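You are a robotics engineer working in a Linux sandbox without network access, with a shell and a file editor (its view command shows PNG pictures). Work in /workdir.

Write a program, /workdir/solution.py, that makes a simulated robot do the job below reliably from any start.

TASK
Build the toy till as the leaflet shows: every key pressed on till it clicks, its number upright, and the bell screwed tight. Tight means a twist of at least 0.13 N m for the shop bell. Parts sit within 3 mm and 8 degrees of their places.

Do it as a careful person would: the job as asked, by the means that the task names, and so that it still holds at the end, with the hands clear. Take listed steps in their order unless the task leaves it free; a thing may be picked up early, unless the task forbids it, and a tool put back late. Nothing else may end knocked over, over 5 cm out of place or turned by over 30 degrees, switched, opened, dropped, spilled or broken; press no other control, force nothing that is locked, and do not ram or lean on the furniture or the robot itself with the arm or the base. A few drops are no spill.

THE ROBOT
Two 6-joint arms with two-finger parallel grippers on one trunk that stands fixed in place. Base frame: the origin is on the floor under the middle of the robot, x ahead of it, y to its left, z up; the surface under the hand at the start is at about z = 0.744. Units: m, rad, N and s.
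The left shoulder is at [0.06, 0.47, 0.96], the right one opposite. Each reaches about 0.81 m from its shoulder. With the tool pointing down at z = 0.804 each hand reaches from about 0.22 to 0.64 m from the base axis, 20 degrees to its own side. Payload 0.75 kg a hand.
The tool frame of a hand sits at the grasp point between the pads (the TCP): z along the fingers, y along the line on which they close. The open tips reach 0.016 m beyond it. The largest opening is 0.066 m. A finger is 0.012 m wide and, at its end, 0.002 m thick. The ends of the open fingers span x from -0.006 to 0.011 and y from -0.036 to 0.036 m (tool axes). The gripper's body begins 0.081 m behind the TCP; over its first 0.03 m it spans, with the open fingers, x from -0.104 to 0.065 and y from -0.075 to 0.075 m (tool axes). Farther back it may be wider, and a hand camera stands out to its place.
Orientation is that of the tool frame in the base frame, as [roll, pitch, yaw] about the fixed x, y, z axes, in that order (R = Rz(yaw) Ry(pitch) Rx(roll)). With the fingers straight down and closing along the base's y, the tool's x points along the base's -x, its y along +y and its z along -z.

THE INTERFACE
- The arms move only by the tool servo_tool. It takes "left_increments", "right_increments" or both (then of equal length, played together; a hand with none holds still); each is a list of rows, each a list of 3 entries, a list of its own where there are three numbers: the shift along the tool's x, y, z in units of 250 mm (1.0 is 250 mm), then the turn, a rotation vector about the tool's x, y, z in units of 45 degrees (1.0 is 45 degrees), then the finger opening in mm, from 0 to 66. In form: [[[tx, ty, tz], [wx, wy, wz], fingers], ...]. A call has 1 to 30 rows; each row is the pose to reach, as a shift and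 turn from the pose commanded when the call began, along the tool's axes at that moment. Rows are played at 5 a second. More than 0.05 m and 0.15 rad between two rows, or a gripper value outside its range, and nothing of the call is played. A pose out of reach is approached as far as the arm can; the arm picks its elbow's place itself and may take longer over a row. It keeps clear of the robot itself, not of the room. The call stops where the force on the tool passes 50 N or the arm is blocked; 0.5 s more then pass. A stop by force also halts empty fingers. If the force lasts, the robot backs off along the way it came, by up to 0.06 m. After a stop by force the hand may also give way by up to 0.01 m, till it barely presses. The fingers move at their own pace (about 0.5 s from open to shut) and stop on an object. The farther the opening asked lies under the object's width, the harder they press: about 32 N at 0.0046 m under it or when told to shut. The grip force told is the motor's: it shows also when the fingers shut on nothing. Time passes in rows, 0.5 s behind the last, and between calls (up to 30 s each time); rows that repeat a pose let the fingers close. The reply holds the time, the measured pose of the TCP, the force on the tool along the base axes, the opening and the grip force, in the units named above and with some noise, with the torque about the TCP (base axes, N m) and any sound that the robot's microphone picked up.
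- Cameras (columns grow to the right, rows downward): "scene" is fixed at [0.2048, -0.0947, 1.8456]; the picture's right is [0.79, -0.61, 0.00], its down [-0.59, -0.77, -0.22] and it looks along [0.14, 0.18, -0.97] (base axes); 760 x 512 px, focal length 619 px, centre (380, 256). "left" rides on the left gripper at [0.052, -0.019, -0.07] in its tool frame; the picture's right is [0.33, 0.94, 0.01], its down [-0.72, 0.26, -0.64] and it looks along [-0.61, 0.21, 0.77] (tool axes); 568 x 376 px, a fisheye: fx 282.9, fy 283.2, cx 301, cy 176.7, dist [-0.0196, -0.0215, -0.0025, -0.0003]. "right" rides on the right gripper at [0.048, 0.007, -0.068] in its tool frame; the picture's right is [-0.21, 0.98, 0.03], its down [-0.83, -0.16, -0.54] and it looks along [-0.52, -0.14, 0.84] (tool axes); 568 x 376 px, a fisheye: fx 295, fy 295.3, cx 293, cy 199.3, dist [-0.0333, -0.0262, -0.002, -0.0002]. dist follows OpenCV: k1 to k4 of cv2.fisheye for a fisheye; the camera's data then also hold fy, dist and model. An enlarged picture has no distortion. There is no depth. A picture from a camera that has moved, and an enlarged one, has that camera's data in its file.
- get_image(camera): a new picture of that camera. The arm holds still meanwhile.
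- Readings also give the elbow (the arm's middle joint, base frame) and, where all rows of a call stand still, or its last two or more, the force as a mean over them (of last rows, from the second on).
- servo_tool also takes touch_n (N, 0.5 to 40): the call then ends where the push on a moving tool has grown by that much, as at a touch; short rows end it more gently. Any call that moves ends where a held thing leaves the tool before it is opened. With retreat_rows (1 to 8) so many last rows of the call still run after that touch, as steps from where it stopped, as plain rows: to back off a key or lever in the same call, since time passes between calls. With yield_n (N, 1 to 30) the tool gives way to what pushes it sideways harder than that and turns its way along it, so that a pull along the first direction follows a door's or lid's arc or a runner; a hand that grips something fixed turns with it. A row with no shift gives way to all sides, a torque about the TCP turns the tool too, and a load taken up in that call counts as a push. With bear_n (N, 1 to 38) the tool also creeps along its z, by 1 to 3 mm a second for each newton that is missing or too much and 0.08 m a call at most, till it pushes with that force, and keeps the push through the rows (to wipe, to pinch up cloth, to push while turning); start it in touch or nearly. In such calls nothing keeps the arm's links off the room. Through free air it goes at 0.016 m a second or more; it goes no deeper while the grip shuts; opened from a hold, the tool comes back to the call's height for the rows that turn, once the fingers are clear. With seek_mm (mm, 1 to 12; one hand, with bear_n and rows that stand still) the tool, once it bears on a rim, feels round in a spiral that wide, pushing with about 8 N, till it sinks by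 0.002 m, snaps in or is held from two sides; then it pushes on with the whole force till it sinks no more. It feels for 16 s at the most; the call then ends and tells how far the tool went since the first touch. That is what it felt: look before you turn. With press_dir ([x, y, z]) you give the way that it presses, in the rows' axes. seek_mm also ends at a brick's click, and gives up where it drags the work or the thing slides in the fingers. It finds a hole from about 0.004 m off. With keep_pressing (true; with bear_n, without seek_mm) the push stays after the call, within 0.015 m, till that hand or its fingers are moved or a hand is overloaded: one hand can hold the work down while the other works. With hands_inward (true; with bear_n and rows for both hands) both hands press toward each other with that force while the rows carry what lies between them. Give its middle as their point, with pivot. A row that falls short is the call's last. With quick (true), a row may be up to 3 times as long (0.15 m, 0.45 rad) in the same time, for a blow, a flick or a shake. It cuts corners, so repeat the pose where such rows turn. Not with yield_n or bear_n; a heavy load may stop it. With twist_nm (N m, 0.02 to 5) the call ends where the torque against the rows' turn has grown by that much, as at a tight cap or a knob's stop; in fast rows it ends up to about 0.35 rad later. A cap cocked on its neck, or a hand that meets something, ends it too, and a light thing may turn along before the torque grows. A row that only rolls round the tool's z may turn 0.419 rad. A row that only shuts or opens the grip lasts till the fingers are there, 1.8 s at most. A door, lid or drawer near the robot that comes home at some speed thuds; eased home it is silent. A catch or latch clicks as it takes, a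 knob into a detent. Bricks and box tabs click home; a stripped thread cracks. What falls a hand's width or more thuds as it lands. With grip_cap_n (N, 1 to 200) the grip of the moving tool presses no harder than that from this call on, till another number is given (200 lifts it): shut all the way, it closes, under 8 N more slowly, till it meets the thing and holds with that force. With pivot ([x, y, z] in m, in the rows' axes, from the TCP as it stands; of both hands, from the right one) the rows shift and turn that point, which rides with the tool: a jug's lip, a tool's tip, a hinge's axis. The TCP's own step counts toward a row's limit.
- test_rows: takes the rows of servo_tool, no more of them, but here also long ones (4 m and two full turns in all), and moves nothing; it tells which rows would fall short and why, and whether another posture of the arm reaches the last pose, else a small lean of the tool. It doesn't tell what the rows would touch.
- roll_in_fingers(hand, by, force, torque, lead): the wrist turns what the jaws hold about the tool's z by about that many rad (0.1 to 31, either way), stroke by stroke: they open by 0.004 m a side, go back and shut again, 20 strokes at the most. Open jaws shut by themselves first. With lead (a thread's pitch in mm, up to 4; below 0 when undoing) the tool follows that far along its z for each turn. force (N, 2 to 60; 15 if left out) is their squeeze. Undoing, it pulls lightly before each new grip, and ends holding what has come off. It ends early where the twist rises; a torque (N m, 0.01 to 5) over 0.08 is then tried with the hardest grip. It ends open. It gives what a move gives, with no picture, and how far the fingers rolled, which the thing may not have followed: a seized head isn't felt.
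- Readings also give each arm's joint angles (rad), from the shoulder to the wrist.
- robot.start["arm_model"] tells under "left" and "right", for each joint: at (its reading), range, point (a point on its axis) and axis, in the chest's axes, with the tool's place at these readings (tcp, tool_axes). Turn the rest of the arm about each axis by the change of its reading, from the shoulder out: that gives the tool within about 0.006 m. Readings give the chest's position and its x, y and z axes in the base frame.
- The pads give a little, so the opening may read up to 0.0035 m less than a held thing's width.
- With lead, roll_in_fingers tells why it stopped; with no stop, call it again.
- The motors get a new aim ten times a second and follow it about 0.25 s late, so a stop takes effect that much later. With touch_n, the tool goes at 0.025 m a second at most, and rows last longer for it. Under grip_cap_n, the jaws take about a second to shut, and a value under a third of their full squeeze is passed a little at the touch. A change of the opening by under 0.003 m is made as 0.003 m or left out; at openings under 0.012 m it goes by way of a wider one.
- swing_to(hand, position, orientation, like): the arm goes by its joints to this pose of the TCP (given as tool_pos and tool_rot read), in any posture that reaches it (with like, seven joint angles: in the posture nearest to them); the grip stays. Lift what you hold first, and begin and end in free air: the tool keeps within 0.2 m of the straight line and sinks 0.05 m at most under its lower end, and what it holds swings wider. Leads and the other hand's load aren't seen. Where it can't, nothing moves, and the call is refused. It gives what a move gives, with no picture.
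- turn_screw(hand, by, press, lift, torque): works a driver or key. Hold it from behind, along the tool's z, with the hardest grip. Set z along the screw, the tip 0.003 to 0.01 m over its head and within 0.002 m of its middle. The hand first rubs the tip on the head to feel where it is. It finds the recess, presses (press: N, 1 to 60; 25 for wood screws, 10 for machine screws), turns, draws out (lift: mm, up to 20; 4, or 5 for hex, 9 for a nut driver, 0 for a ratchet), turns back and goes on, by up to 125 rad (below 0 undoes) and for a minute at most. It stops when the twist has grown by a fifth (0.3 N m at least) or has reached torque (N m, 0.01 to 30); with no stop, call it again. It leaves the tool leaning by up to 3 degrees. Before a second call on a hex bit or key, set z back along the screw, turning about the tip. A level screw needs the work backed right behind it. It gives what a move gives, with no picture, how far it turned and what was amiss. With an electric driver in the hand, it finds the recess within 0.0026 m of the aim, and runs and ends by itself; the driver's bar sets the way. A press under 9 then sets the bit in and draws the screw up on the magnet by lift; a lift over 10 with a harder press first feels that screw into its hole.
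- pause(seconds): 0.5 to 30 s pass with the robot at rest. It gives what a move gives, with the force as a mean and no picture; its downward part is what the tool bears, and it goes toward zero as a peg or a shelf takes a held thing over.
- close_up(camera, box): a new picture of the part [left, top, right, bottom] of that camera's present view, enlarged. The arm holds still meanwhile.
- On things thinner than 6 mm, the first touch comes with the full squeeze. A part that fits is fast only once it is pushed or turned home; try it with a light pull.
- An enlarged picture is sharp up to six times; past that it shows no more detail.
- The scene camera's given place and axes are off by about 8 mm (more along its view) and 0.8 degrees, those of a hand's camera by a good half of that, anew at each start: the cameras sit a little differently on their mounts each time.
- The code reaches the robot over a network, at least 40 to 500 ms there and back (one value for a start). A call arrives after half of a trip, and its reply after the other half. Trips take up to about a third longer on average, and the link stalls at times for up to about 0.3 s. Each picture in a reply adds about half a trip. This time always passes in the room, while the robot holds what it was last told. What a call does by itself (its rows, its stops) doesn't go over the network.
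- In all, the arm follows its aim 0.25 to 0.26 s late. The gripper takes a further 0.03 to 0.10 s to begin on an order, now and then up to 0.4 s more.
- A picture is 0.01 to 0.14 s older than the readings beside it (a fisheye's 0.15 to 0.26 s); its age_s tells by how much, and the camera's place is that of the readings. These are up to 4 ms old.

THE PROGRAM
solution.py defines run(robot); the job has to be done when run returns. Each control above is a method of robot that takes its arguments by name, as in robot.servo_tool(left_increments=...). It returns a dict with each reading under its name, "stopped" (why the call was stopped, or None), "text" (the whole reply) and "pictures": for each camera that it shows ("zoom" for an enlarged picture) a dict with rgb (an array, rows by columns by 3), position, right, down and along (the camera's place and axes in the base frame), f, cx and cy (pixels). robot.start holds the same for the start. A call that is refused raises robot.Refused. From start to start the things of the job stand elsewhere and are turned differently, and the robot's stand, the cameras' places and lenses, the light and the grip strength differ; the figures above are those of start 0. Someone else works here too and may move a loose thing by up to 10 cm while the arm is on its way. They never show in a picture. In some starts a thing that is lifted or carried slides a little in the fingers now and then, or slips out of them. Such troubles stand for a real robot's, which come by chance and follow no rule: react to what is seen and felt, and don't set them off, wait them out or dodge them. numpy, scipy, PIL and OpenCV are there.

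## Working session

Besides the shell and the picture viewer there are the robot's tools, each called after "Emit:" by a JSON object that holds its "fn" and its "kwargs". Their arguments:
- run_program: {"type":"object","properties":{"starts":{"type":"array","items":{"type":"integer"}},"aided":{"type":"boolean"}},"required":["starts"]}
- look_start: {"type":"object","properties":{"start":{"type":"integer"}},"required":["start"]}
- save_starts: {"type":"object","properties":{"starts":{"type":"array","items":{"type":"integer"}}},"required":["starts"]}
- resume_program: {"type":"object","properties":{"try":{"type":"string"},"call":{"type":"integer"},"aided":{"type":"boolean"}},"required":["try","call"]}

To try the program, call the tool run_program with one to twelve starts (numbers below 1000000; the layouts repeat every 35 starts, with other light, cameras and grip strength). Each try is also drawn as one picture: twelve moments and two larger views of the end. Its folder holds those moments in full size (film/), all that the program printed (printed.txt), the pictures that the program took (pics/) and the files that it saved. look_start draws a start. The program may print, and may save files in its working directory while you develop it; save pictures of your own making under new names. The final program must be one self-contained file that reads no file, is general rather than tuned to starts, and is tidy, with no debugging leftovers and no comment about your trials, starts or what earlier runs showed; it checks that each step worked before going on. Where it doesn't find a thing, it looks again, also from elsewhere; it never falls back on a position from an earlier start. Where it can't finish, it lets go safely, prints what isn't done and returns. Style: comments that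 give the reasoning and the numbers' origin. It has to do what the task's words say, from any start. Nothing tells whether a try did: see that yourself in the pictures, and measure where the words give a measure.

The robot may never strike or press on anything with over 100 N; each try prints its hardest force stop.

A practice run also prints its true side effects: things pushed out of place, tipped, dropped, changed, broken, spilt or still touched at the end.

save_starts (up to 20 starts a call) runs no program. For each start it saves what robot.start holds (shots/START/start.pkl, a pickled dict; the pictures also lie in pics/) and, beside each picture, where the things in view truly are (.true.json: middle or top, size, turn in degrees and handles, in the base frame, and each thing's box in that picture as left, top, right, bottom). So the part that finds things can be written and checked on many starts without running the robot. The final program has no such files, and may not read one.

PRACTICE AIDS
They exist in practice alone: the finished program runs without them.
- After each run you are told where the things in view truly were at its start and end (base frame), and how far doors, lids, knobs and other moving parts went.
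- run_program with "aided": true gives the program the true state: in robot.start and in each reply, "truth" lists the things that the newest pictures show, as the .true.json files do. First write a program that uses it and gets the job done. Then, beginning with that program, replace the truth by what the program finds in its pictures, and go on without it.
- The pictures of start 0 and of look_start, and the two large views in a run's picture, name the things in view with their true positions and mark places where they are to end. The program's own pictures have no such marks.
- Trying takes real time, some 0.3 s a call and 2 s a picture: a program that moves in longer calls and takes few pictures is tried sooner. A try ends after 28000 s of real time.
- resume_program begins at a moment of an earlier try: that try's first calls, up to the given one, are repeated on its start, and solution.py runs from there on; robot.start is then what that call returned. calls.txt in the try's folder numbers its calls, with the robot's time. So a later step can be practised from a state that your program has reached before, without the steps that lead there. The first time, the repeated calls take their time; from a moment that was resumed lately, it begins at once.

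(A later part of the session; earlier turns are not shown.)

```bash
cd /workdir && cat src/a_head.py src/b_models.py src/b_parts.py
```

```text
"""Builds the toy till as its leaflet shows."""
import itertools

import cv2
import numpy as np
from scipy.spatial import ConvexHull
from scipy.spatial.transform import Rotation

cv2.setNumThreads(1)
MM, DEG = 1e-3, np.pi / 180
HANDS = ("left", "right")


class Trouble(Exception):
    """A step did not work; the text says what was seen."""


# ---------------------------------------------------------------- geometry

def pose(p=(0, 0, 0), R=np.eye(3)):
    T = np.eye(4)
    T[:3, :3], T[:3, 3] = R, p
    return T


def inv(T):
    return pose(-T[:3, :3].T @ T[:3, 3], T[:3, :3].T)


def apply(T, points):
    return np.asarray(points) @ T[:3, :3].T + T[:3, 3]


def turn(vector):
    return cv2.Rodrigues(np.asarray(vector, float))[0]


def turn_of(R):
    return Rotation.from_matrix(R[:3, :3]).as_rotvec()


def Rx(a):
    return turn([a, 0, 0])


def Ry(a):
    return turn([0, a, 0])


def Rz(a):
    return turn([0, 0, a])


def yaw_of(T):
    return np.arctan2(T[1, 0] - T[0, 1], T[0, 0] + T[1, 1])


def wrap(angle, period=2 * np.pi):
    return (angle + period / 2) % period - period / 2


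def norm(v):
    return np.linalg.norm(v, axis=-1)


def unit(v):
    return np.asarray(v) / norm(v)[..., None]


def shifted(T, by):
    return pose(T[:3, 3] + by, T[:3, :3])


def raised(T, dz):
    return shifted(T, [0, 0, dz])


def nudge(T, step):
    """T moved by a shift and a turn (six numbers) in its own axes."""
    return T @ pose(step[:3], turn(step[3:]))


def step_to(A, B):
    """The six numbers that nudge A onto B."""
    D = inv(A) @ B
    return np.r_[D[:3, 3], turn_of(D)]


# ---------------------------------------------------------------- the kit's shapes

# What tells a colour from its surroundings: weights on the step in log red, green and blue
# across its outline, and a weight on the step's size for colours that may be lighter or darker.
LOOKS = {
    "red": (2, -2, 0, 0), "cream": (-2, 2, 0, 0), "dark": (-2.5, 0, 0, 0), "shade": (-2, -2, 0, 0),
    "blue": (-2, 0, 2, 0), "yellow": (0, 2, -2, 0), "green": (-2.5, 2.5, 0, 0), "screen": (2, 0, -2, 0),
    "brown": (0, 0, 0, 3), "grey": (0, 0, 0, 4),
}


class Solid:
    """A convex piece of a shape, from points in mm. Without a look it only hides or is in the way."""

    def __init__(self, look, *rings, edges=True):
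        self.look, self.edges, self.points = look, edges, np.vstack(rings) * MM
        self.planes = np.unique(ConvexHull(self.points).equations.round(7), axis=0)
        self.middle = (self.points.min(0) + self.points.max(0)) / 2
        self.radius = norm(self.points - self.middle).max()

    def resized(self, scale, shift=0.0):
        return Solid(self.look, (self.points * scale + shift) / MM, edges=self.edges)


def ring(width, depth, z, radius=0.0, x=0.0, y=0.0):
    """A level rectangle with rounded corners."""
    arc = np.linspace(0, np.pi / 2, 4 if radius else 1)
    return np.array([(x + sx * (width / 2 + radius * (np.cos(a) - 1)), y + sy * (depth / 2 + radius * (np.sin(a) - 1)), z)
                     for sx in (1, -1) for sy in (1, -1) for a in arc])


def circle(radius, at, axis=2, middle=(0, 0, 0), count=32):
    a = np.arange(count) * 2 * np.pi / count
    return np.roll(np.c_[radius * np.cos(a), radius * np.sin(a), np.full(count, at)], axis + 1, 1) + middle


def block(look, width, depth, low, high, radius=0.0, x=0.0, y=0.0, edges=True, bevel=0.0):
    top = ring(width - 2 * bevel, depth - 2 * bevel, high, max(radius - bevel, 0), x, y)
    return Solid(look, ring(width, depth, low, radius, x, y), ring(width, depth, high - bevel, radius, x, y), top, edges=edges)


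def lathed(look, profile, axis=2, middle=(0, 0, 0), edges=True):
    """A round solid from (radius, place along the axis) pairs."""
    count = 32 if max(profile)[0] > 10 else 16
    return Solid(look, *[circle(radius, at, axis, middle, count) for radius, at in profile], edges=edges)


def edge_points(solids, spacing=8 * MM):
    """Points along the edges of solids, for telling what they would touch."""
    ends = np.vstack([s.points[ConvexHull(s.points).simplices[:, [0, 1, 1, 2, 2, 0]].reshape(-1, 2)] for s in solids])
    points = np.vstack([s.points for s in solids] + [np.linspace(a, b, 2 + int(norm(b - a) / spacing)) for a, b in ends])
    return points[np.unique(np.rint(points / spacing), axis=0, return_index=True)[1]]


# Sizes are in mm at the kit's middle size; all parts grow or shrink by one factor, found at the start.
# They are the parts' own, measured from camera pictures. The till's frame: x to the right,
# y to the back, z up from the middle of its underside. A part in its place has the same axes.
DECK, STEM_TOP, SLOT_TOP, SOCKET_TOP, STUD_TOP, FORK_TOP, SILL = 50.0, 58.1, 61.45, 63.5, 71.0, 77.6, 6.0
KEY_ROWS = ("789", "456", "1230")                    # the leaflet's view from above, back row first
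STEMS = {name: ((-84, -48, -12, 26)[column], 13.9 - 36 * row)
         for row, names in enumerate(KEY_ROWS) for column, name in enumerate(names)}
STEMS["total"] = (26, -4.1)
SLOTS = {"brown": (-64.1, 26), "silver": (-34.1, 30), "gold": (-4.1, 34)}     # y, and the coin's diameter
SOCKET, STUD, FORKS = (-48, 59.9), (10, 57.9), (78, 51.9)


def till_solids():
    solids = [Solid("red", ring(217, 161, 0, 1), ring(220, 164, 2.8, 2), ring(220, 164, 48.1, 2), ring(216.6, 160.6, 49.8, 1)),
              block("cream", 146.5, 110.6, 49.8, DECK, 5.3, -29, -22)]
    solids += [block("dark", 8.75, 35.65 if name == "total" else 8.75, DECK, STEM_TOP, 0, *at) for name, at in STEMS.items()]
    solids += [block("dark", size + 0.7, 5.63, SLOT_TOP, SLOT_TOP + 0.02, 0, 80, y) for y, size in SLOTS.values()]
    solids += [block("red", 4, 27, 49.8, FORK_TOP, 0, FORKS[0] + dx, FORKS[1], False) for dx in (-20, 20)]
    return solids + [block("red", 44, 84, 49.8, SLOT_TOP, 3, 80, -34, False),
                     block("red", 26, 26, 49.8, SOCKET_TOP, 3, *SOCKET, False), block(None, 9, 9, 49.8, STUD_TOP, 3, *STUD)]


def finger(side):
    """One finger at zero opening, in the tool's frame: the tapered end, whose outline is fitted, and its root."""
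    flip = np.array([1, side, 1])
    tip = np.array([(x, y, 16.3) for x in (-1.7, 8.3) for y in (0, 1.7)]) * flip
    waist = np.array([(-13.8, 3.3, -18), (17, 3.3, -18), (-13, 17, -18), (15, 17.1, -18)]) * flip
    return [Solid("dark", tip, waist),
            Solid("dark", waist, ring(58, 21, -42, 0, 0, 15) * flip, ring(58, 20, -58, 0, 0, 16) * flip,
                  ring(40, 19, -77, 0, 0, 16.5) * flip, edges=False)]


TILL = till_solids()
FINGERS = {side: finger(side) for side in (1, -1)}
FINGERTIP = np.array([3.3, 0, 16.3]) * MM            # midway between the ends of the fingers
GRIPPER = [block(None, 44, 152, -101, -77), block(None, 64, 64, -220, -85, 0, -6),          # rail, motors
           Solid(None, ring(16, 46, -94, 0, -96), ring(80, 46, -118, 0, -76), ring(50, 46, -140, 0, -62))]
FINGER_POINTS = np.vstack([FINGERS[1][0].points, edge_points(FINGERS[1][:1], 6 * MM), edge_points(FINGERS[1][1:], 14 * MM)])
GRIPPER_POINTS, CAMERA_POINTS = edge_points(GRIPPER, 20 * MM), edge_points([block(None, 30, 30, -26, 8, 6, 4)], 12 * MM)


# The printed signs as pen strokes: x,y in mm on the key's top, strokes parted by semicolons.
STROKES = {
    "0": "0,5 2,4 3,1 3,-1 2,-4 0,-5 -2,-4 -3,-1 -3,1 -2,4 0,5; -4,-7.3 4,-7.3",
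    "1": "-2,3 0,5 0,-5; -2,-5 2,-5",
    "2": "-3,3 -2,5 1,5 3,3 2,0 -2,-3 -3,-5 3,-5",
    "3": "-3,3 -1,5 1,5 3,3 2,1 0,0 2,-1 3,-3 1,-5 -1,-5 -3,-3",
    "4": "2,-5 2,5 1,5 -3.5,-2.7 3.5,-2.7",
    "5": "2.5,5 -2,5 -3,0 0,1 2,0 3,-2 2,-4.5 0,-5 -3,-4",
    "6": "3,4 1,5 -1,5 -3,1 -3,-2 -1,-5 1,-5 3,-2 2,1 -1,1 -3,-1; -4,-7.3 4,-7.3",
    "7": "-3,5 3,5 0,-1 -1,-5",
    "8": "0,0 2,1 3,3 1,5 -1,5 -3,3 -2,1 2,-1 3,-3 1,-5 -1,-5 -3,-3 -2,-1 0,0; -4,-7.3 4,-7.3",
    "9": "-3,-4 -1,-5 1,-5 3,-1 3,2 1,5 -1,5 -3,2 -2,-1 1,-1 3,1; -4,-7.3 4,-7.3",
    "total": "-4.5,2.6 4.5,2.6; -4.5,-2.6 4.5,-2.6",
}
X, Y, Z = np.eye(3)


def sign_image(name):
    """The sign at 2 px a mm, 18 mm square."""
    image = np.zeros((144, 144), np.float32)
    for stroke in STROKES[name].split(";"):
        points = np.array([pair.split(",") for pair in stroke.split()], float)
        cv2.polylines(image, [np.int32(points * 8 + 72)], False, 1, 10 if points[0, 1] < -7 else 16)
    return cv2.GaussianBlur(cv2.resize(image, (36, 36), interpolation=cv2.INTER_AREA), (0, 0), 0.8)


SIGNS = {name: sign_image(name) for name in STROKES}


def turns(axis, count, flip=None):
    """Equal turns about an axis; with flip, each also after a half turn about that other axis."""
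    flips = [np.eye(3)] if flip is None else [np.eye(3), turn(flip * np.pi)]
    return np.array([pose(R=turn(axis * 2 * np.pi * k / count) @ F) for F in flips for k in range(count)])


class Part:
    """One piece of the kit: its shape, how it is held, where it belongs, and where it is.

    grips: (point, closing axis, width, how far the fingertips pass the point), in mm;
    twins: turns that leave it as good as it was; lookalikes: turns that leave its outline as it was;
    rests: the ways it can lie, as (turn, the yaw after which that repeats), the usual one first.
    """

    def __init__(self, name, colour, scale, solids, place, grips, rests, twins=turns(Z, 1), lookalikes=turns(Z, 1)):
        self.name, self.colour, self.scale = name, colour, scale
        self.solids = [solid.resized(scale) for solid in solids]
        self.points = np.vstack([solid.points for solid in self.solids])
        self.points = self.points[ConvexHull(self.points).vertices]
        self.middle = (self.points.min(0) + self.points.max(0)) / 2
        self.radius = norm(self.points - self.middle).max()
        self.place = pose(np.array(place) * MM * scale)
        self.twins, self.lookalikes = twins, lookalikes
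        # A grasp is the tool's pose in the part's frame: each grip from every side, but no two that twins make alike.
        self.grasps, self.widths = np.zeros((0, 4, 4)), []
        for (point, axis, width, beyond), way, angle in itertools.product(grips, (1, -1), np.arange(0, 360, 7.5)):
            R = turn(axis * angle * DEG) @ np.c_[np.cross(way * axis, -Z if axis[2] == 0 else Y), way * axis, -Z if axis[2] == 0 else Y]
            grasp = pose((point + R[:, 2] * beyond) * MM * scale - R @ FINGERTIP, R)
            if not np.any(np.abs((twins @ grasp)[:, None] - self.grasps).max((2, 3)) < 1e-6):
                self.grasps, self.widths = np.r_[self.grasps, [grasp]], np.r_[self.widths, width * MM * scale]
        self.rests = [(pose([0, 0, -(self.points @ R[2]).min()], R), period * DEG) for R, period in rests]
        self.pose, self.score, self.sure, self.done = None, 0.0, False, False

    def __str__(self):
        return f"key {self.name}" if self.name in STEMS else f"{self.name} coin" if self.name in SLOTS else self.name


def kit(scale):
    """The parts, in the leaflet's order."""
    level, on_side, on_end = np.eye(3), Rx(90 * DEG), Ry(90 * DEG)
    parts = [Part("till", "red", scale, TILL, (0, 0, 0),
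                  [((*STEMS[name], 55), axis, 8.75, 3) for name, axis in (("total", X), ("9", X), ("9", Y), ("6", X), ("6", Y))],
                  [(level, 360)])]

    shape = [block("yellow", 150, 112, 3, 34, 5.5), block("yellow", 150, 112, 2, 3, 1.5), block(None, 146, 108, 0, 2),
             lathed("blue", ((6.4, -56), (9.1, -72.5), (6.6, -77.5)), 1, (0, 0, 18))]
    shape += [block("shade", 45.5, 103.2, 34, 34.02, 0, x) for x in (-48.85, 0, 48.85)]
    grips = [((x, y, 20), X, 3, 4) for x in (-24.4, 24.4) for y in (-28, 0, 28)]
    grips += [((x, y, 22), Y, 4, 3) for x, y in ((-49, -54), (49, -54), (0, 54))]
    parts.append(Part("drawer", "yellow", scale, shape, (0, -26, SILL), grips, [(level, 360)]))

    dome = [(17 * np.cos(a), 5.5 + 9.3 * np.sin(a)) for a in np.linspace(0, 1.4, 6)]
    shape = [lathed("grey", ((17, -7), (17, 5.5))), lathed("grey", dome, edges=False),
             lathed("grey", ((2.5, 14.5), (3.1, 20), (2, 21.4)), edges=False)]
    parts.append(Part("bell", "grey", scale, shape, (*STUD, 62.6), [((0, 0, 0), Y, 34, 3.5)],
                      [(level, 1), (on_side, 360), (Rx(140 * DEG), 360)], turns(Z, 24)))

    for name in [*"".join(KEY_ROWS), "total"]:
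        colour = "green" if name == "total" else "blue" if name in "789" else "yellow" if name in "456" else "grey"
        shape = [block(colour, 21, 57 if name == "total" else 21, -7.5, 7.5, 3, bevel=1)]
        common = name, colour, scale, shape, (*STEMS[name], DECK + 7.5)
        if name == "total":
            parts.append(Part(*common, [((0, 0, 0), X, 21, 3.5), ((0, 0, 0), Y, 57, 3.5)], [(level, 180), (on_end, 180)],
                              turns(Z, 2), turns(Z, 2, X)))
        else:
            parts.append(Part(*common, [((0, 0, 0), axis, 21, 3.5) for axis in (X, Y)], [(level, 90), (on_side, 180)],
                              lookalikes=turns(Z, 4, X)))

    for name, colour in (("brown", "brown"), ("silver", "grey"), ("gold", "yellow")):
        y, r = SLOTS[name][0], SLOTS[name][1] / 2
        shape = [lathed(colour, ((r - 0.7, -2.5), (r, -1.8), (r, 1.8), (r - 0.7, 2.5)), 1)]
        parts.append(Part(name, colour, scale, shape, (80, y, DECK + r), [((0, 0, 0), Y, 5, -2.5), ((0, 0, 0), X, 2 * r, -2.5)],
                          [(level, 180), (on_side, 1)], turns(Y, 48, Z)))

    shape = [lathed("grey", ((15.8, -16), (15.8, 16)), 0), lathed("blue", ((3, -28), (3.9, -27), (3.9, 27), (3, 28)), 0)]
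    parts.append(Part("roll", "grey", scale, shape, (*FORKS, 70.6), [((0, 0, 0), Y, 31.6, 7)], [(level, 180)], turns(X, 2, Z)))

    shape = [Solid("grey", ring(19, 19, -21.4, 1), ring(22, 22, -19.9, 1.8), ring(22, 22, 17.3, 1.8), ring(19, 19, 18.8, 1)),
             block("grey", 14, 14, -33, -21.4), block("grey", 14, 14, 18.8, 33, bevel=2)]
    parts.append(Part("post", "grey", scale, shape, (*SOCKET, SOCKET_TOP + 21.4), [((0, 0, 3), Y, 22, 6)],
                      [(level, 90), (on_side, 360)], turns(Z, 4)))

    shape = [block("blue", 84, 24, -20, 20, 3, bevel=1.5)]
    parts.append(Part("display", "blue", scale, shape, (*SOCKET, SOCKET_TOP + 60.2), [((0, 0, 0), Y, 24, 3), ((0, 0, 0), Z, 40, 3)],
                      [(level, 180), (on_side, 180), (on_end, 180)], lookalikes=turns(Z, 2, X)))
    return {part.name: part for part in parts}
```

```bash
cd /workdir && cat src/c_vision.py src/d_kin.py src/e_arm.py
```

```text
# ---------------------------------------------------------------- fitting shapes to pictures

class Picture:
    """An enlarged (so undistorted) picture, with the best estimate of its camera's pose."""

    def __init__(self, data, camera_pose, fingers=()):
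        self.rgb, self.pose, self.fingers = data["rgb"], camera_pose, list(fingers)
        self.f, self.centre = data["f"], np.array([data["cx"], data["cy"]]) - 0.5
        self.size = np.array(self.rgb.shape[1::-1])
        # In logarithms, light and colour cast drop out of the step across an edge.
        self.log = np.log(cv2.GaussianBlur(self.rgb.astype(np.float32), (0, 0), 0.7) + 12)
        self.blurs = {}

    def blurred(self, sigma):
        if sigma not in self.blurs:
            self.blurs[sigma] = cv2.GaussianBlur(self.log, (0, 0), sigma)
        return self.blurs[sigma]

    def forget(self):
        """Drops the image and keeps its geometry."""
        self.rgb = self.log = self.blurs = None

    def pixels(self, points):
        """Pixels of points given in the camera's frame."""
        return points[..., :2] / np.maximum(points[..., 2:], MM) * self.f + self.centre

    def rays(self, pixels):
        flat = (pixels - self.centre) / self.f
        return np.concatenate([flat, np.ones_like(flat[..., :1])], -1)

    def inside(self, pixels, margin=0):
        return np.all((pixels >= margin) & (pixels <= self.size - 1 - margin), -1)


def sample(image, pixels):
    flat = pixels.reshape(pixels.shape[0], -1, 2).astype(np.float32)
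    out = cv2.remap(image, flat, None, cv2.INTER_LINEAR, borderMode=cv2.BORDER_REPLICATE)
    return out.reshape(pixels.shape[:-1] + image.shape[2:])


def first_hits(rays, bodies):
    """Depth and number of the first solid on each camera ray; bodies are (solids, pose)."""
    depth, which, count = np.full(len(rays), np.inf), np.full(len(rays), -1), 0
    for solids, T in bodies:
        origin, ways = inv(T)[:3, 3], rays @ T[:3, :3]
        along = unit(ways)
        for solid in solids:
            to = solid.middle - origin
            near = np.flatnonzero(to @ to - (along @ to) ** 2 < solid.radius ** 2)
            if len(near):
                rate = ways[near] @ solid.planes[:, :3].T + 1e-15
                t = -(solid.planes[:, :3] @ origin + solid.planes[:, 3]) / rate
                enter, leave = np.where(rate < 0, t, 0).max(1), np.where(rate > 0, t, np.inf).min(1)
                hit = (enter < leave) & (enter < depth[near])
                depth[near[hit]], which[near[hit]] = enter[hit], count
            count += 1
    return depth, which


def outline(pic, body, others, spacing):
    """Points on the visible outlines of a body's solids: model points, picture normals, owners."""
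    solids, T = body
    points, normals, owners = [np.zeros((0, 3))], [np.zeros((0, 2))], [np.zeros(0, int)]
    for k, solid in enumerate(solids):
        corners = apply(T, solid.points)
        if solid.look is None or corners[:, 2].min() < 5 * MM:
            continue
        px = pic.pixels(corners)
        a = cv2.convexHull(px.astype(np.float32), returnPoints=False)[:, 0]
        b = np.roll(a, -1)
        length = norm(px[b] - px[a]) + 1e-9
        ends = np.cumsum(length)
        at = np.arange(spacing / 2, min(ends[-1], 4000 * spacing), spacing)
        side = np.searchsorted(ends, at)
        a, b, share = a[side], b[side], 1 - (ends[side] - at) / length[side]
        share = share * corners[a, 2] / (share * corners[a, 2] + (1 - share) * corners[b, 2])
        points.append(solid.points[a] + share[:, None] * (solid.points[b] - solid.points[a]))
        normals.append((px[b] - px[a])[:, ::-1] * [1, -1] / length[side, None])
        owners.append(np.full(len(at), k))
    points, normals, owners = np.vstack(points), np.vstack(normals), np.concatenate(owners)
    keep = pic.inside(pic.pixels(apply(T, points)), 4)
    points, normals, owners = points[keep], normals[keep], owners[keep]
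    seen = apply(T, points)
    px, n = pic.pixels(seen), len(points)
    bodies = [body] + list(others)
    depth, which = first_hits(pic.rays(np.vstack([px - 1.5 * normals, px + 3 * normals])), bodies)
    looks = np.array([s.look or "" for b in bodies for s in b[0]] + ["behind"])
    # An edge counts where its own colour lies inside, and outside another one that is no nearer.
    keep = (looks[which[:n]] == looks[owners]) & (looks[which[n:]] != looks[owners])
    keep &= depth[n:] > seen[:, 2] * (1 - 12 / pic.f) - MM
    keep &= np.array([s.edges for s in solids])[owners]
    return points[keep], normals[keep], owners[keep]


def edge_strength(step, weights):
    """How well colour steps (inside less outside) suit each point's look; 1 is a clear edge."""
    shape = (len(weights),) + (1,) * (step.ndim - 2)
    signed = np.sum(step * weights[:, :3].reshape(*shape, 3), -1)
    return signed + weights[:, 3].reshape(shape) * norm(step)


def best_shift(pic, px, normals, weights, reach):
    """The shift of the whole outline, up to reach pixels, that puts it on the clearest edges."""
    some = slice(None, None, max(1, len(px) // 160))
    px, normals, weights = px[some], normals[some], weights[some]
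    grain = max(reach / 14, 1.5)
    log = pic.blurred(0.75 * 1.5 ** round(np.log(grain / 1.5) / np.log(1.5)))
    line = np.arange(-round(reach / grain), round(reach / grain) + 1) * grain
    shifts = np.stack(np.meshgrid(line, line), -1).reshape(-1, 2)
    at, side = px[:, None] + shifts, grain * normals[:, None]
    strength = edge_strength(sample(log, at - side) - sample(log, at + side), weights)
    score = np.mean(np.clip(strength, -0.5, 1.5) * pic.inside(at), 0)
    score *= 1 - 0.15 * (norm(shifts) / reach) ** 2
    return shifts[score.argmax()], grain, score.max()


def edge_peaks(pic, px, normals, weights, reach):
    """Offsets and strengths of the edges met along each normal, within reach pixels."""
    line = np.arange(-reach - 3, reach + 4)
    at = px[:, None] + line[:, None] * normals[:, None]
    along = normals[:, None, ::-1] * [-1, 1]
    profile = sum(sample(pic.log, at + k * along) for k in (-1.5, 0, 1.5)) / 3
    step = (profile[:, :-4] + profile[:, 1:-3] - profile[:, 3:-1] - profile[:, 4:]) / 2
    strength = edge_strength(step, weights)
    a, b, c = strength[:, :-2], strength[:, 1:-1], strength[:, 2:]
    peak = (b >= a) & (b > c) & (b > 0.35) & pic.inside(at[:, 3:-3], 2)
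    offsets = line[3:-3] + np.clip(0.5 * (a - c) / np.minimum(a - 2 * b + c, -1e-9), -0.5, 0.5)
    return offsets, np.where(peak, np.minimum(b, 1.5), 0)


class Fit:
    """A shape's pose in the camera's frame, the share of its outline found, and how sure the pose is."""

    def __init__(self, T, share=0.0, information=np.zeros((6, 6)), found=None):
        self.T, self.share, self.information, self.found = T, share, information, found


def belief(spread, axes=np.eye(3)):
    """A prior from standard deviations of shift and turn in a frame in which the shape has these axes."""
    both = np.kron(np.eye(2), axes[:3, :3])
    return both.T @ np.diag(1 / np.square(spread)) @ both


def fit_shape(pic, solids, guess, prior, reach, others=(), slack=0.25 * MM):
    """Moves the guessed pose till the shape's outlines lie on the picture's edges.

    prior: how sure the guess is (inverse covariance of shift and turn in the shape's axes);
    reach: how far off the guess may be, across the view; others: bodies that may hide it.
    """
    T = guess
    points, normals, owners = outline(pic, (solids, T), others, 7)
    if len(points) < 12:
        return Fit(guess)
    looks = np.array([LOOKS.get(s.look, (0, 0, 0, 0)) for s in solids])
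    seen = apply(T, points)
    per_m = pic.f / np.median(seen[:, 2])
    fine = max(slack * per_m, 0.7)
    shift, grain, _ = best_shift(pic, pic.pixels(seen), normals, looks[owners], reach * per_m)
    T = shifted(T, np.r_[shift / per_m, 0])
    wide = max(2.5 * grain, 4 * fine)
    for widths in ([wide, wide, wide * 0.7], np.geomspace(wide * 0.6, 1.5 * fine, 4), [1.5 * fine, fine, fine]):
        points, normals, owners = outline(pic, (solids, T), others, 6)
        if len(points) < 12:
            return Fit(guess)
        start = pic.pixels(apply(T, points))
        offsets, strengths = edge_peaks(pic, start, normals, looks[owners], int(2.5 * widths[0]) + 1)
        rows = np.arange(len(points))
        for width in widths:
            seen = apply(T, points)
            misses = offsets - np.sum((pic.pixels(seen) - start) * normals, 1)[:, None]
            merit = strengths * np.exp(-0.5 * (misses / (1.5 * width)) ** 2)
            best = merit.argmax(1)
            miss, weight = misses[rows, best], np.minimum(merit[rows, best], 1)
            slope = np.c_[normals, -np.sum(normals * seen[:, :2], 1) / seen[:, 2]] * pic.f / seen[:, 2:]
            slope = slope @ T[:3, :3]
            J = np.c_[slope, np.cross(points, slope)]
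            # Neighbouring points err alike, so about four of them count as one reading.
            Jw = J * (weight / (4 * width * fine))[:, None]
            information = Jw.T @ J
            T = nudge(T, np.linalg.solve(information + prior, Jw.T @ miss + prior @ step_to(T, guess)))
    good = (strengths[rows, best] > 0) & (np.abs(miss) < 2 * fine)
    found = points, normals, owners, start + offsets[rows, best, None] * normals, good
    return Fit(T, good.mean(), information, found)


# ---------------------------------------------------------------- kinematics and calibration

MOVING = [0, 1, 3, 4, 5, 6]          # the third of the seven joint readings is a fixed dummy
AXIS = [2, 1, 1, 2, 1, 2]            # each joint's axis in its own link's frame
# Well inside the joints' ranges, and clear of the straight wrist, where the posture may flip.
LOW = np.array([-2.0, -1.2, 0.25, -1.9, 0.30, -2.9])
HIGH = np.array([2.0, 1.19, 2.75, 1.9, 2.10, 2.9])


class Chain:
    """One arm's kinematics, from the robot's own model, with the errors found by calibration."""

    def __init__(self, start, hand):
        model = start["arm_model"][hand]
        shoulder, elbow, wrist = (np.array(model["point"][i]) for i in (1, 3, 5))
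        self.shoulder = shoulder + start["chest position"]
        self.sign = np.where(np.array(AXIS) == 2, np.sign(model["axis"][0][2]), 1)
        self.upper, self.fore, self.hand = norm(elbow - shoulder), norm(wrist - elbow), norm(model["tcp"] - wrist)
        self.crank = np.arctan2(np.cross(model["axis"][1], [0, 0, 1]) @ (elbow - shoulder), (elbow - shoulder)[2]) - model["at"][1]
        self.lens = {k: v for k, v in start["pictures"][hand].items() if k != "rgb"}
        self.frame_size = start["pictures"][hand]["rgb"].shape[1::-1]
        self.told_mount = self.mount = inv(told_pose(start, hand)) @ told_camera(self.lens)
        self.offsets = np.zeros(6)

    def links(self, q):
        steps = [self.shoulder, (0, 0, 0), self.upper * np.array([np.sin(self.crank), 0, np.cos(self.crank)]),
                 (0, 0, self.fore), (0, 0, 0), (0, 0, self.hand)]
        joints = [pose(p, turn(np.eye(3)[axis] * a)) for p, axis, a in zip(steps, AXIS, q)]
        return list(itertools.accumulate(joints, np.matmul))

    def fk(self, q):
        return self.links(q)[-1]

    def jacobian(self, q, point=None):
        links = self.links(q)
        axes = np.array([T[:3, axis] for T, axis in zip(links, AXIS)])
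        places = np.array([T[:3, 3] for T in links])
        return np.vstack([np.cross(axes, (places[-1] if point is None else point) - places).T, axes.T])

    def ik_many(self, poses, spare=0.0):
        """Elbow-up joint angles for an array of tool poses, and which of them are within reach."""
        w = poses[:, :3, 3] - self.hand * poses[:, :3, 2] - self.shoulder
        a, b, d = self.upper, self.fore, norm(w)
        q0 = np.arctan2(w[:, 1], w[:, 0])
        q1 = (np.arctan2(norm(w[:, :2]), w[:, 2]) - self.crank
              - np.arccos(np.clip((a * a + d * d - b * b) / (2 * a * d), -1, 1)))
        q2 = np.pi + self.crank - np.arccos(np.clip((a * a + b * b - d * d) / (2 * a * b), -1, 1))
        # The rows of the tool's rotation, taken back through the waist's turn and the forearm's pitch.
        c0, s0, c, s = (f(angle)[:, None] for angle in (q0, q1 + q2) for f in (np.cos, np.sin))
        x, y, z = poses[:, :3, :3].transpose(1, 0, 2)
        x, y = c0 * x + s0 * y, c0 * y - s0 * x
        x, z = c * x - s * z, s * x + c * z
        q = np.c_[q0, q1, q2, np.arctan2(y[:, 2], x[:, 2]), np.arccos(np.clip(z[:, 2], -1, 1)), np.arctan2(z[:, 1], -z[:, 0])]
        return q, (d < a + b - 6 * MM - spare) & np.all((q > LOW + 5 * spare) & (q < HIGH - 5 * spare), 1)

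    def ik(self, T, spare=0.0):
        q, ok = self.ik_many(T[None], spare)
        return q[0] if ok[0] else None


def told_pose(reply, hand):
    return pose(reply[hand + "_tool_pos"], Rotation.from_euler("xyz", reply[hand + "_tool_rot"]).as_matrix())


def told_camera(data):
    return pose(data["position"], Rotation.from_matrix(np.c_[data["right"], data["down"], data["along"]]).as_matrix())


def calibrate(chains, sightings, finger_views, till):
    """Finds the joint offsets, the cameras' mounts, the kit's scale and the till's pose.

    sightings: (hand, joint readings, Fit of the till at scale 1); finger_views: hand -> Fit of the tool.
    """
    def whitener(fit, shift, angle):
        covariance = np.linalg.inv(fit.information + np.eye(6)) + np.diag([shift ** 2] * 3 + [angle ** 2] * 3)
        return np.linalg.inv(np.linalg.cholesky(covariance))

    # Play in the gears adds about 0.6 mm and 2.5 mrad that no constant offset explains.
    seen = [(hand, q, fit.T, whitener(fit, 0.6 * MM, 0.0025)) for hand, q, fit in sightings]
    fingers = [(hand, fit.T, whitener(fit, 0.2 * MM, 0.004)) for hand, fit in finger_views.items()]
    spread = np.r_[np.tile([0.05] * 6 + [0.006] * 3 + [0.007] * 3, 2), 0.1, 0.1, 0.015, 0.3, 0.06]

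    def unpack(x):
        arms = {hand: (x[12 * k:12 * k + 6], nudge(chains[hand].told_mount, x[12 * k + 6:12 * k + 12]))
                for k, hand in enumerate(HANDS)}
        return arms, nudge(till, np.r_[x[24:27], 0, 0, x[27]]), 1 + x[28]

    def misses(x):
        arms, T, scale = unpack(x)
        out = [x / spread]
        for hand, q, view, white in seen:
            camera = chains[hand].fk(q + arms[hand][0]) @ arms[hand][1]
            out.append(white @ step_to(T, camera @ pose(view[:3, 3] * scale, view[:3, :3])))
        out += [white @ step_to(np.eye(4), arms[hand][1] @ view) for hand, view, white in fingers]
        return np.concatenate(out)

    x = np.zeros(len(spread))
    for _ in range(4):
        r = misses(x)
        J = np.array([(misses(x + d) - r) / 1e-6 for d in np.eye(len(x)) * 1e-6]).T
        x -= np.linalg.lstsq(J, r)[0]
    arms, T, scale = unpack(x)
    for hand in HANDS:
        chains[hand].offsets, chains[hand].mount = arms[hand]
    return T, scale, np.sqrt(np.mean(misses(x) ** 2))


# ---------------------------------------------------------------- moving an arm

OPEN = 66 * MM
REST = np.array([0, -0.35, 1.95, 0, 1.35, 0])        # folded up over its own side, clear of the other arm
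STIFFNESS = np.array([43, 265, 227, 78, 37, 10])     # of the joints, in N m per rad
DOWN = np.diag([-1.0, 1, -1])        # fingers down, camera on the robot's side


class Arm:
    """Drives one arm in joint space. q is where the motors are; adding the offsets gives the true angles."""

    def __init__(self, robot, hand):
        self.robot, self.hand, self.chain = robot, hand, Chain(robot.start, hand)
        self.heard, self.other = "", None            # the sounds of its calls; the other arm
        self.read(robot.start)
        self.aim, self.aim_known, self.opening = self.q.copy(), False, OPEN
        self.part = self.held = None                 # what it holds, and that part's pose in the tool's frame
        # A joint rests short of its aim by sag * lever + friction * direction + drift (rad); all are learnt on the way.
        self.habit = np.array([[0, 5, 0], [42, 12, 0], [38, 6.5, 0], [0, 2.7, 0], [0, 2.2, 0], [0, 3.5, 0]]) * 1e-3
        self.doubt = np.array([np.diag([s, f, 0]) for s, f in zip([0, 12, 12, 10, 10, 0], [2, 4, 3, 1.5, 1.5, 2])]) ** 2 * 1e-6

    def read(self, reply):
        self.reply = reply
        self.q = self.chain.ik_many(told_pose(reply, self.hand)[None])[0][0]
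        self.gap = reply[self.hand + "_finger_gap"]
        self.heard += "".join(line for line in reply["text"].splitlines() if line.startswith("heard"))
        return reply

    @property
    def angles(self):
        return self.q + self.chain.offsets

    @property
    def tool(self):
        return self.chain.fk(self.angles)

    def hull(self, opening):
        """Points on the fingers, the gripper and its camera, in the tool's frame."""
        finger = FINGER_POINTS + [0, opening / 2, 0]
        return np.vstack([finger, finger * [1, -1, 1], GRIPPER_POINTS, CAMERA_POINTS + self.chain.mount[:3, 3]])

    def near(self, T):
        """Joint angles for the pose; where it is out of reach, for one drawn back toward the rest pose."""
        step = step_to(T, self.chain.fk(np.r_[self.chain.ik_many(T[None])[0][0, 0], REST[1:]])) * [1, 1, 1, 0, 0, 0]
        angles, ok = self.chain.ik_many(np.array([nudge(T, step * s) for s in np.linspace(0, 0.5, 26)]), -4 * MM)
        return angles[ok.argmax()].clip(LOW - 0.02, HIGH + 0.02)

    def strain(self, poses, spare):
        """How ill each tool pose suits the arm: 0 is easy; infinite where it, or 4 cm over it, is out of reach."""
        q, ok = self.chain.ik_many(poses, spare)
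        above = poses.copy()
        above[:, 2, 3] += 0.04
        ok &= self.chain.ik_many(above, spare - 2 * MM)[1]
        straightness = (0.48 / np.maximum(q[:, 2] - self.chain.crank, 0.1)) ** 4          # a stretched arm aims badly
        return np.where(ok, np.sum(((2 * q - LOW - HIGH) / (HIGH - LOW)) ** 6, 1) * 0.5 + 0.02 * q[:, 5] ** 2 + straightness, np.inf)

    def levers(self, q):
        """How fast the arm's weight, taken to sit in the wrist, rises with each joint (m per rad)."""
        return self.chain.jacobian(q, apply(self.chain.fk(q), [0, 0, -0.13]))[2]

    def lead(self, q, direction):
        return self.habit[:, 0] * self.levers(q) + self.habit[:, 1] * direction + self.habit[:, 2]

    def learn(self, direction):
        """One step of a Kalman filter for each joint that has moved freely in a known direction."""
        features = np.c_[self.levers(self.q), direction, np.ones(6)]
        fading = np.array([1, 1, 0.85])
        for j in np.flatnonzero(np.abs(direction) > 0.99):
            self.habit[j] *= fading
            self.doubt[j] = self.doubt[j] * np.outer(fading, fading) + np.diag([0.0003, 0.0002, 0.0016]) ** 2
            gain = self.doubt[j] @ features[j]
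            gain /= features[j] @ gain + 0.003 ** 2
            self.habit[j] += gain * np.clip(self.aim[j] - self.q[j] - self.habit[j] @ features[j], -0.012, 0.012)
            self.doubt[j] -= np.outer(gain, features[j] @ self.doubt[j])

    def rows(self, aims):
        back = inv(self.chain.fk(self.aim))
        steps = [back @ self.chain.fk(aim) for aim in aims]
        return [[list(D[:3, 3] / 0.25), list(turn_of(D) / (45 * DEG)), float(self.opening / MM)] for D in steps]

    def play(self, aims, **options):
        """Sends joint aims as rows, in calls that turn less than half a turn. Tells why it stopped, if it did."""
        first = step_to(self.chain.fk(self.aim), self.chain.fk(aims[0]))
        split = max(norm(first[:3]) / 0.045, norm(first[3:]) / 0.14) / (3 if options.get("quick") else 1)
        aims = [*np.linspace(self.aim, aims[0], 2 + int(split))[1:], *aims[1:]]
        while aims:
            turned = np.cumsum(np.abs(np.diff([self.aim] + aims[:30], axis=0)).sum(1))
            count = max(1, np.searchsorted(turned, 3.0))
            part, aims = aims[:count], aims[count:]
            reply = self.read(self.robot.servo_tool(**{self.hand + "_increments": self.rows(part)}, **options))
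            self.aim = np.array(part[-1])
            if reply["stopped"]:
                self.lose_aim()
                return reply["stopped"]
        return None

    def lose_aim(self):
        """After a stop the robot has changed both arms' aims by itself; the next swing sets one anew."""
        for arm in (self, self.other):
            arm.aim, arm.aim_known = arm.q + arm.lead(arm.q, 0), False

    def check(self, stopped):
        if stopped:
            raise Trouble(f"the {self.hand} arm was stopped: {stopped}")

    def swing(self, angles):
        q = angles - self.chain.offsets
        aim = q + self.lead(q, np.clip((q - self.q) / 0.005, -1, 1))
        T = self.chain.fk(aim)
        reply = self.read(self.robot.swing_to(
            hand=self.hand, position=list(T[:3, 3]), like=list(np.insert(aim * self.chain.sign, 2, 0)),
            orientation=list(Rotation.from_matrix(T[:3, :3]).as_euler("xyz"))))
        self.aim, self.aim_known = aim, True
        if reply["stopped"]:
            self.lose_aim()

    def follow(self, waypoints, speed=0.3, learn=True, push=None, **options):
        """Goes through true joint angles at up to speed m/s, easing in and out, leading sag and friction.

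        With push, a force in N, the fingertips then press with that force for a moment and ease off again.
        """
        qs = np.array([self.q] + [w - self.chain.offsets for w in waypoints])
        tools = [self.chain.fk(q) for q in qs]
        steps = np.array([step_to(A, B) for A, B in zip(tools, tools[1:])])
        turns = np.maximum(norm(steps[:, 3:]), np.abs(np.diff(qs, axis=0)).max(1))
        way = np.r_[0, np.cumsum(np.maximum(norm(steps[:, :3]), 0.18 * turns) + 1e-9)]
        count = int(np.ceil(way[-1] / (0.2 * speed))) + 2
        pace = np.minimum(1, np.minimum(np.arange(1, count + 1) / 2, (np.arange(count, 0, -1) - 0.5) / 3))
        aims, last, direction = [], self.q, np.zeros(6)
        for s in way[-1] * np.cumsum(pace) / pace.sum():
            q = np.array([np.interp(s, way, column) for column in qs.T])
            direction, last = np.clip(direction + (q - last) / 0.002, -1, 1), q
            aims.append(q + self.lead(q, direction))
        if push is not None:
            beyond = self.chain.jacobian(waypoints[-1], apply(self.chain.fk(waypoints[-1]), FINGERTIP))[:3].T @ push / STIFFNESS
            aims += [aims[-1] + beyond * share for share in (0.35, 0.7, 1, 1, 0.4, 0)]
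        stopped = self.play(aims + aims[-1:], quick=speed > 0.1, **options)
        if learn and push is None and not stopped and self.aim_known:
            self.learn(direction * (np.abs(qs[-1] - qs[0]) > 0.015))
        return stopped

    def line(self, T, speed=0.1, **options):
        """Takes the tool straight to the true pose T."""
        step = step_to(self.tool, T)
        shares = np.linspace(0, 1, 2 + int(norm(step[:3]) / 0.01))[1:]
        angles, ok = self.chain.ik_many(np.array([nudge(self.tool, step * s) for s in shares]), -4 * MM)
        if not ok.all():
            raise Trouble(f"the {self.hand} hand can't reach that far")
        return self.follow(angles, speed, **options)

    def trim(self, T):
        """One small move of those joints that are off the true pose T; the others rest in the middle of their friction."""
        miss = self.chain.ik_many(T[None])[0][0] - self.angles
        effect = np.abs(miss) * np.maximum(norm(self.chain.jacobian(self.q)[:3].T), 0.05)
        direction = np.sign(miss) * (effect > 0.4 * MM)
        aim = self.q + miss * np.abs(direction) + self.lead(self.q, direction)
        self.check(self.play([self.aim + (aim - self.aim) * s for s in (0.65, 1, 1)]))
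        self.learn(direction)

    def grip(self, opening, rows=1, **options):
        self.opening = float(np.clip(opening, 0, OPEN))
        return self.play([self.aim] * rows, **options)

    def fingers(self):
        """The fingers as bodies in the camera's frame."""
        return [(FINGERS[side], inv(self.chain.mount) @ pose([0, side * self.gap / 2, 0])) for side in (1, -1)]

    def look(self, points):
        """An enlarged picture that holds these points of the room, as far as the camera sees them."""
        lens, size = self.chain.lens, np.array(self.chain.frame_size)
        seen = apply(inv(self.tool @ self.chain.mount), points)
        angle = np.minimum(np.arctan2(norm(seen[:, :2]), seen[:, 2]), 52 * DEG)
        bent = angle * (1 + angle[:, None] ** [2, 4, 6, 8] @ lens["dist"])
        px = unit(seen[:, :2] + 1e-9) * bent[:, None] * lens["f"] + [lens["cx"], lens["cy"]]
        low, high = np.clip(px.min(0), 0, size - 60), np.clip(px.max(0), 60, size)
        box = [int(v) for v in (*low, *np.maximum(high, low + 60))]
        data = self.robot.close_up(camera=self.hand, box=box)["pictures"]["zoom"]
        self.q = self.chain.ik_many((told_camera(data) @ inv(self.chain.told_mount))[None])[0][0]
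        return Picture(data, self.tool @ self.chain.mount, self.fingers())

    def look_at(self, point, radius):
        camera = self.tool @ self.chain.mount
        across = np.linalg.svd([point - camera[:3, 3]])[2][1:]
        return self.look(point + circle(radius, 0, count=12)[:, :2] @ across)
```

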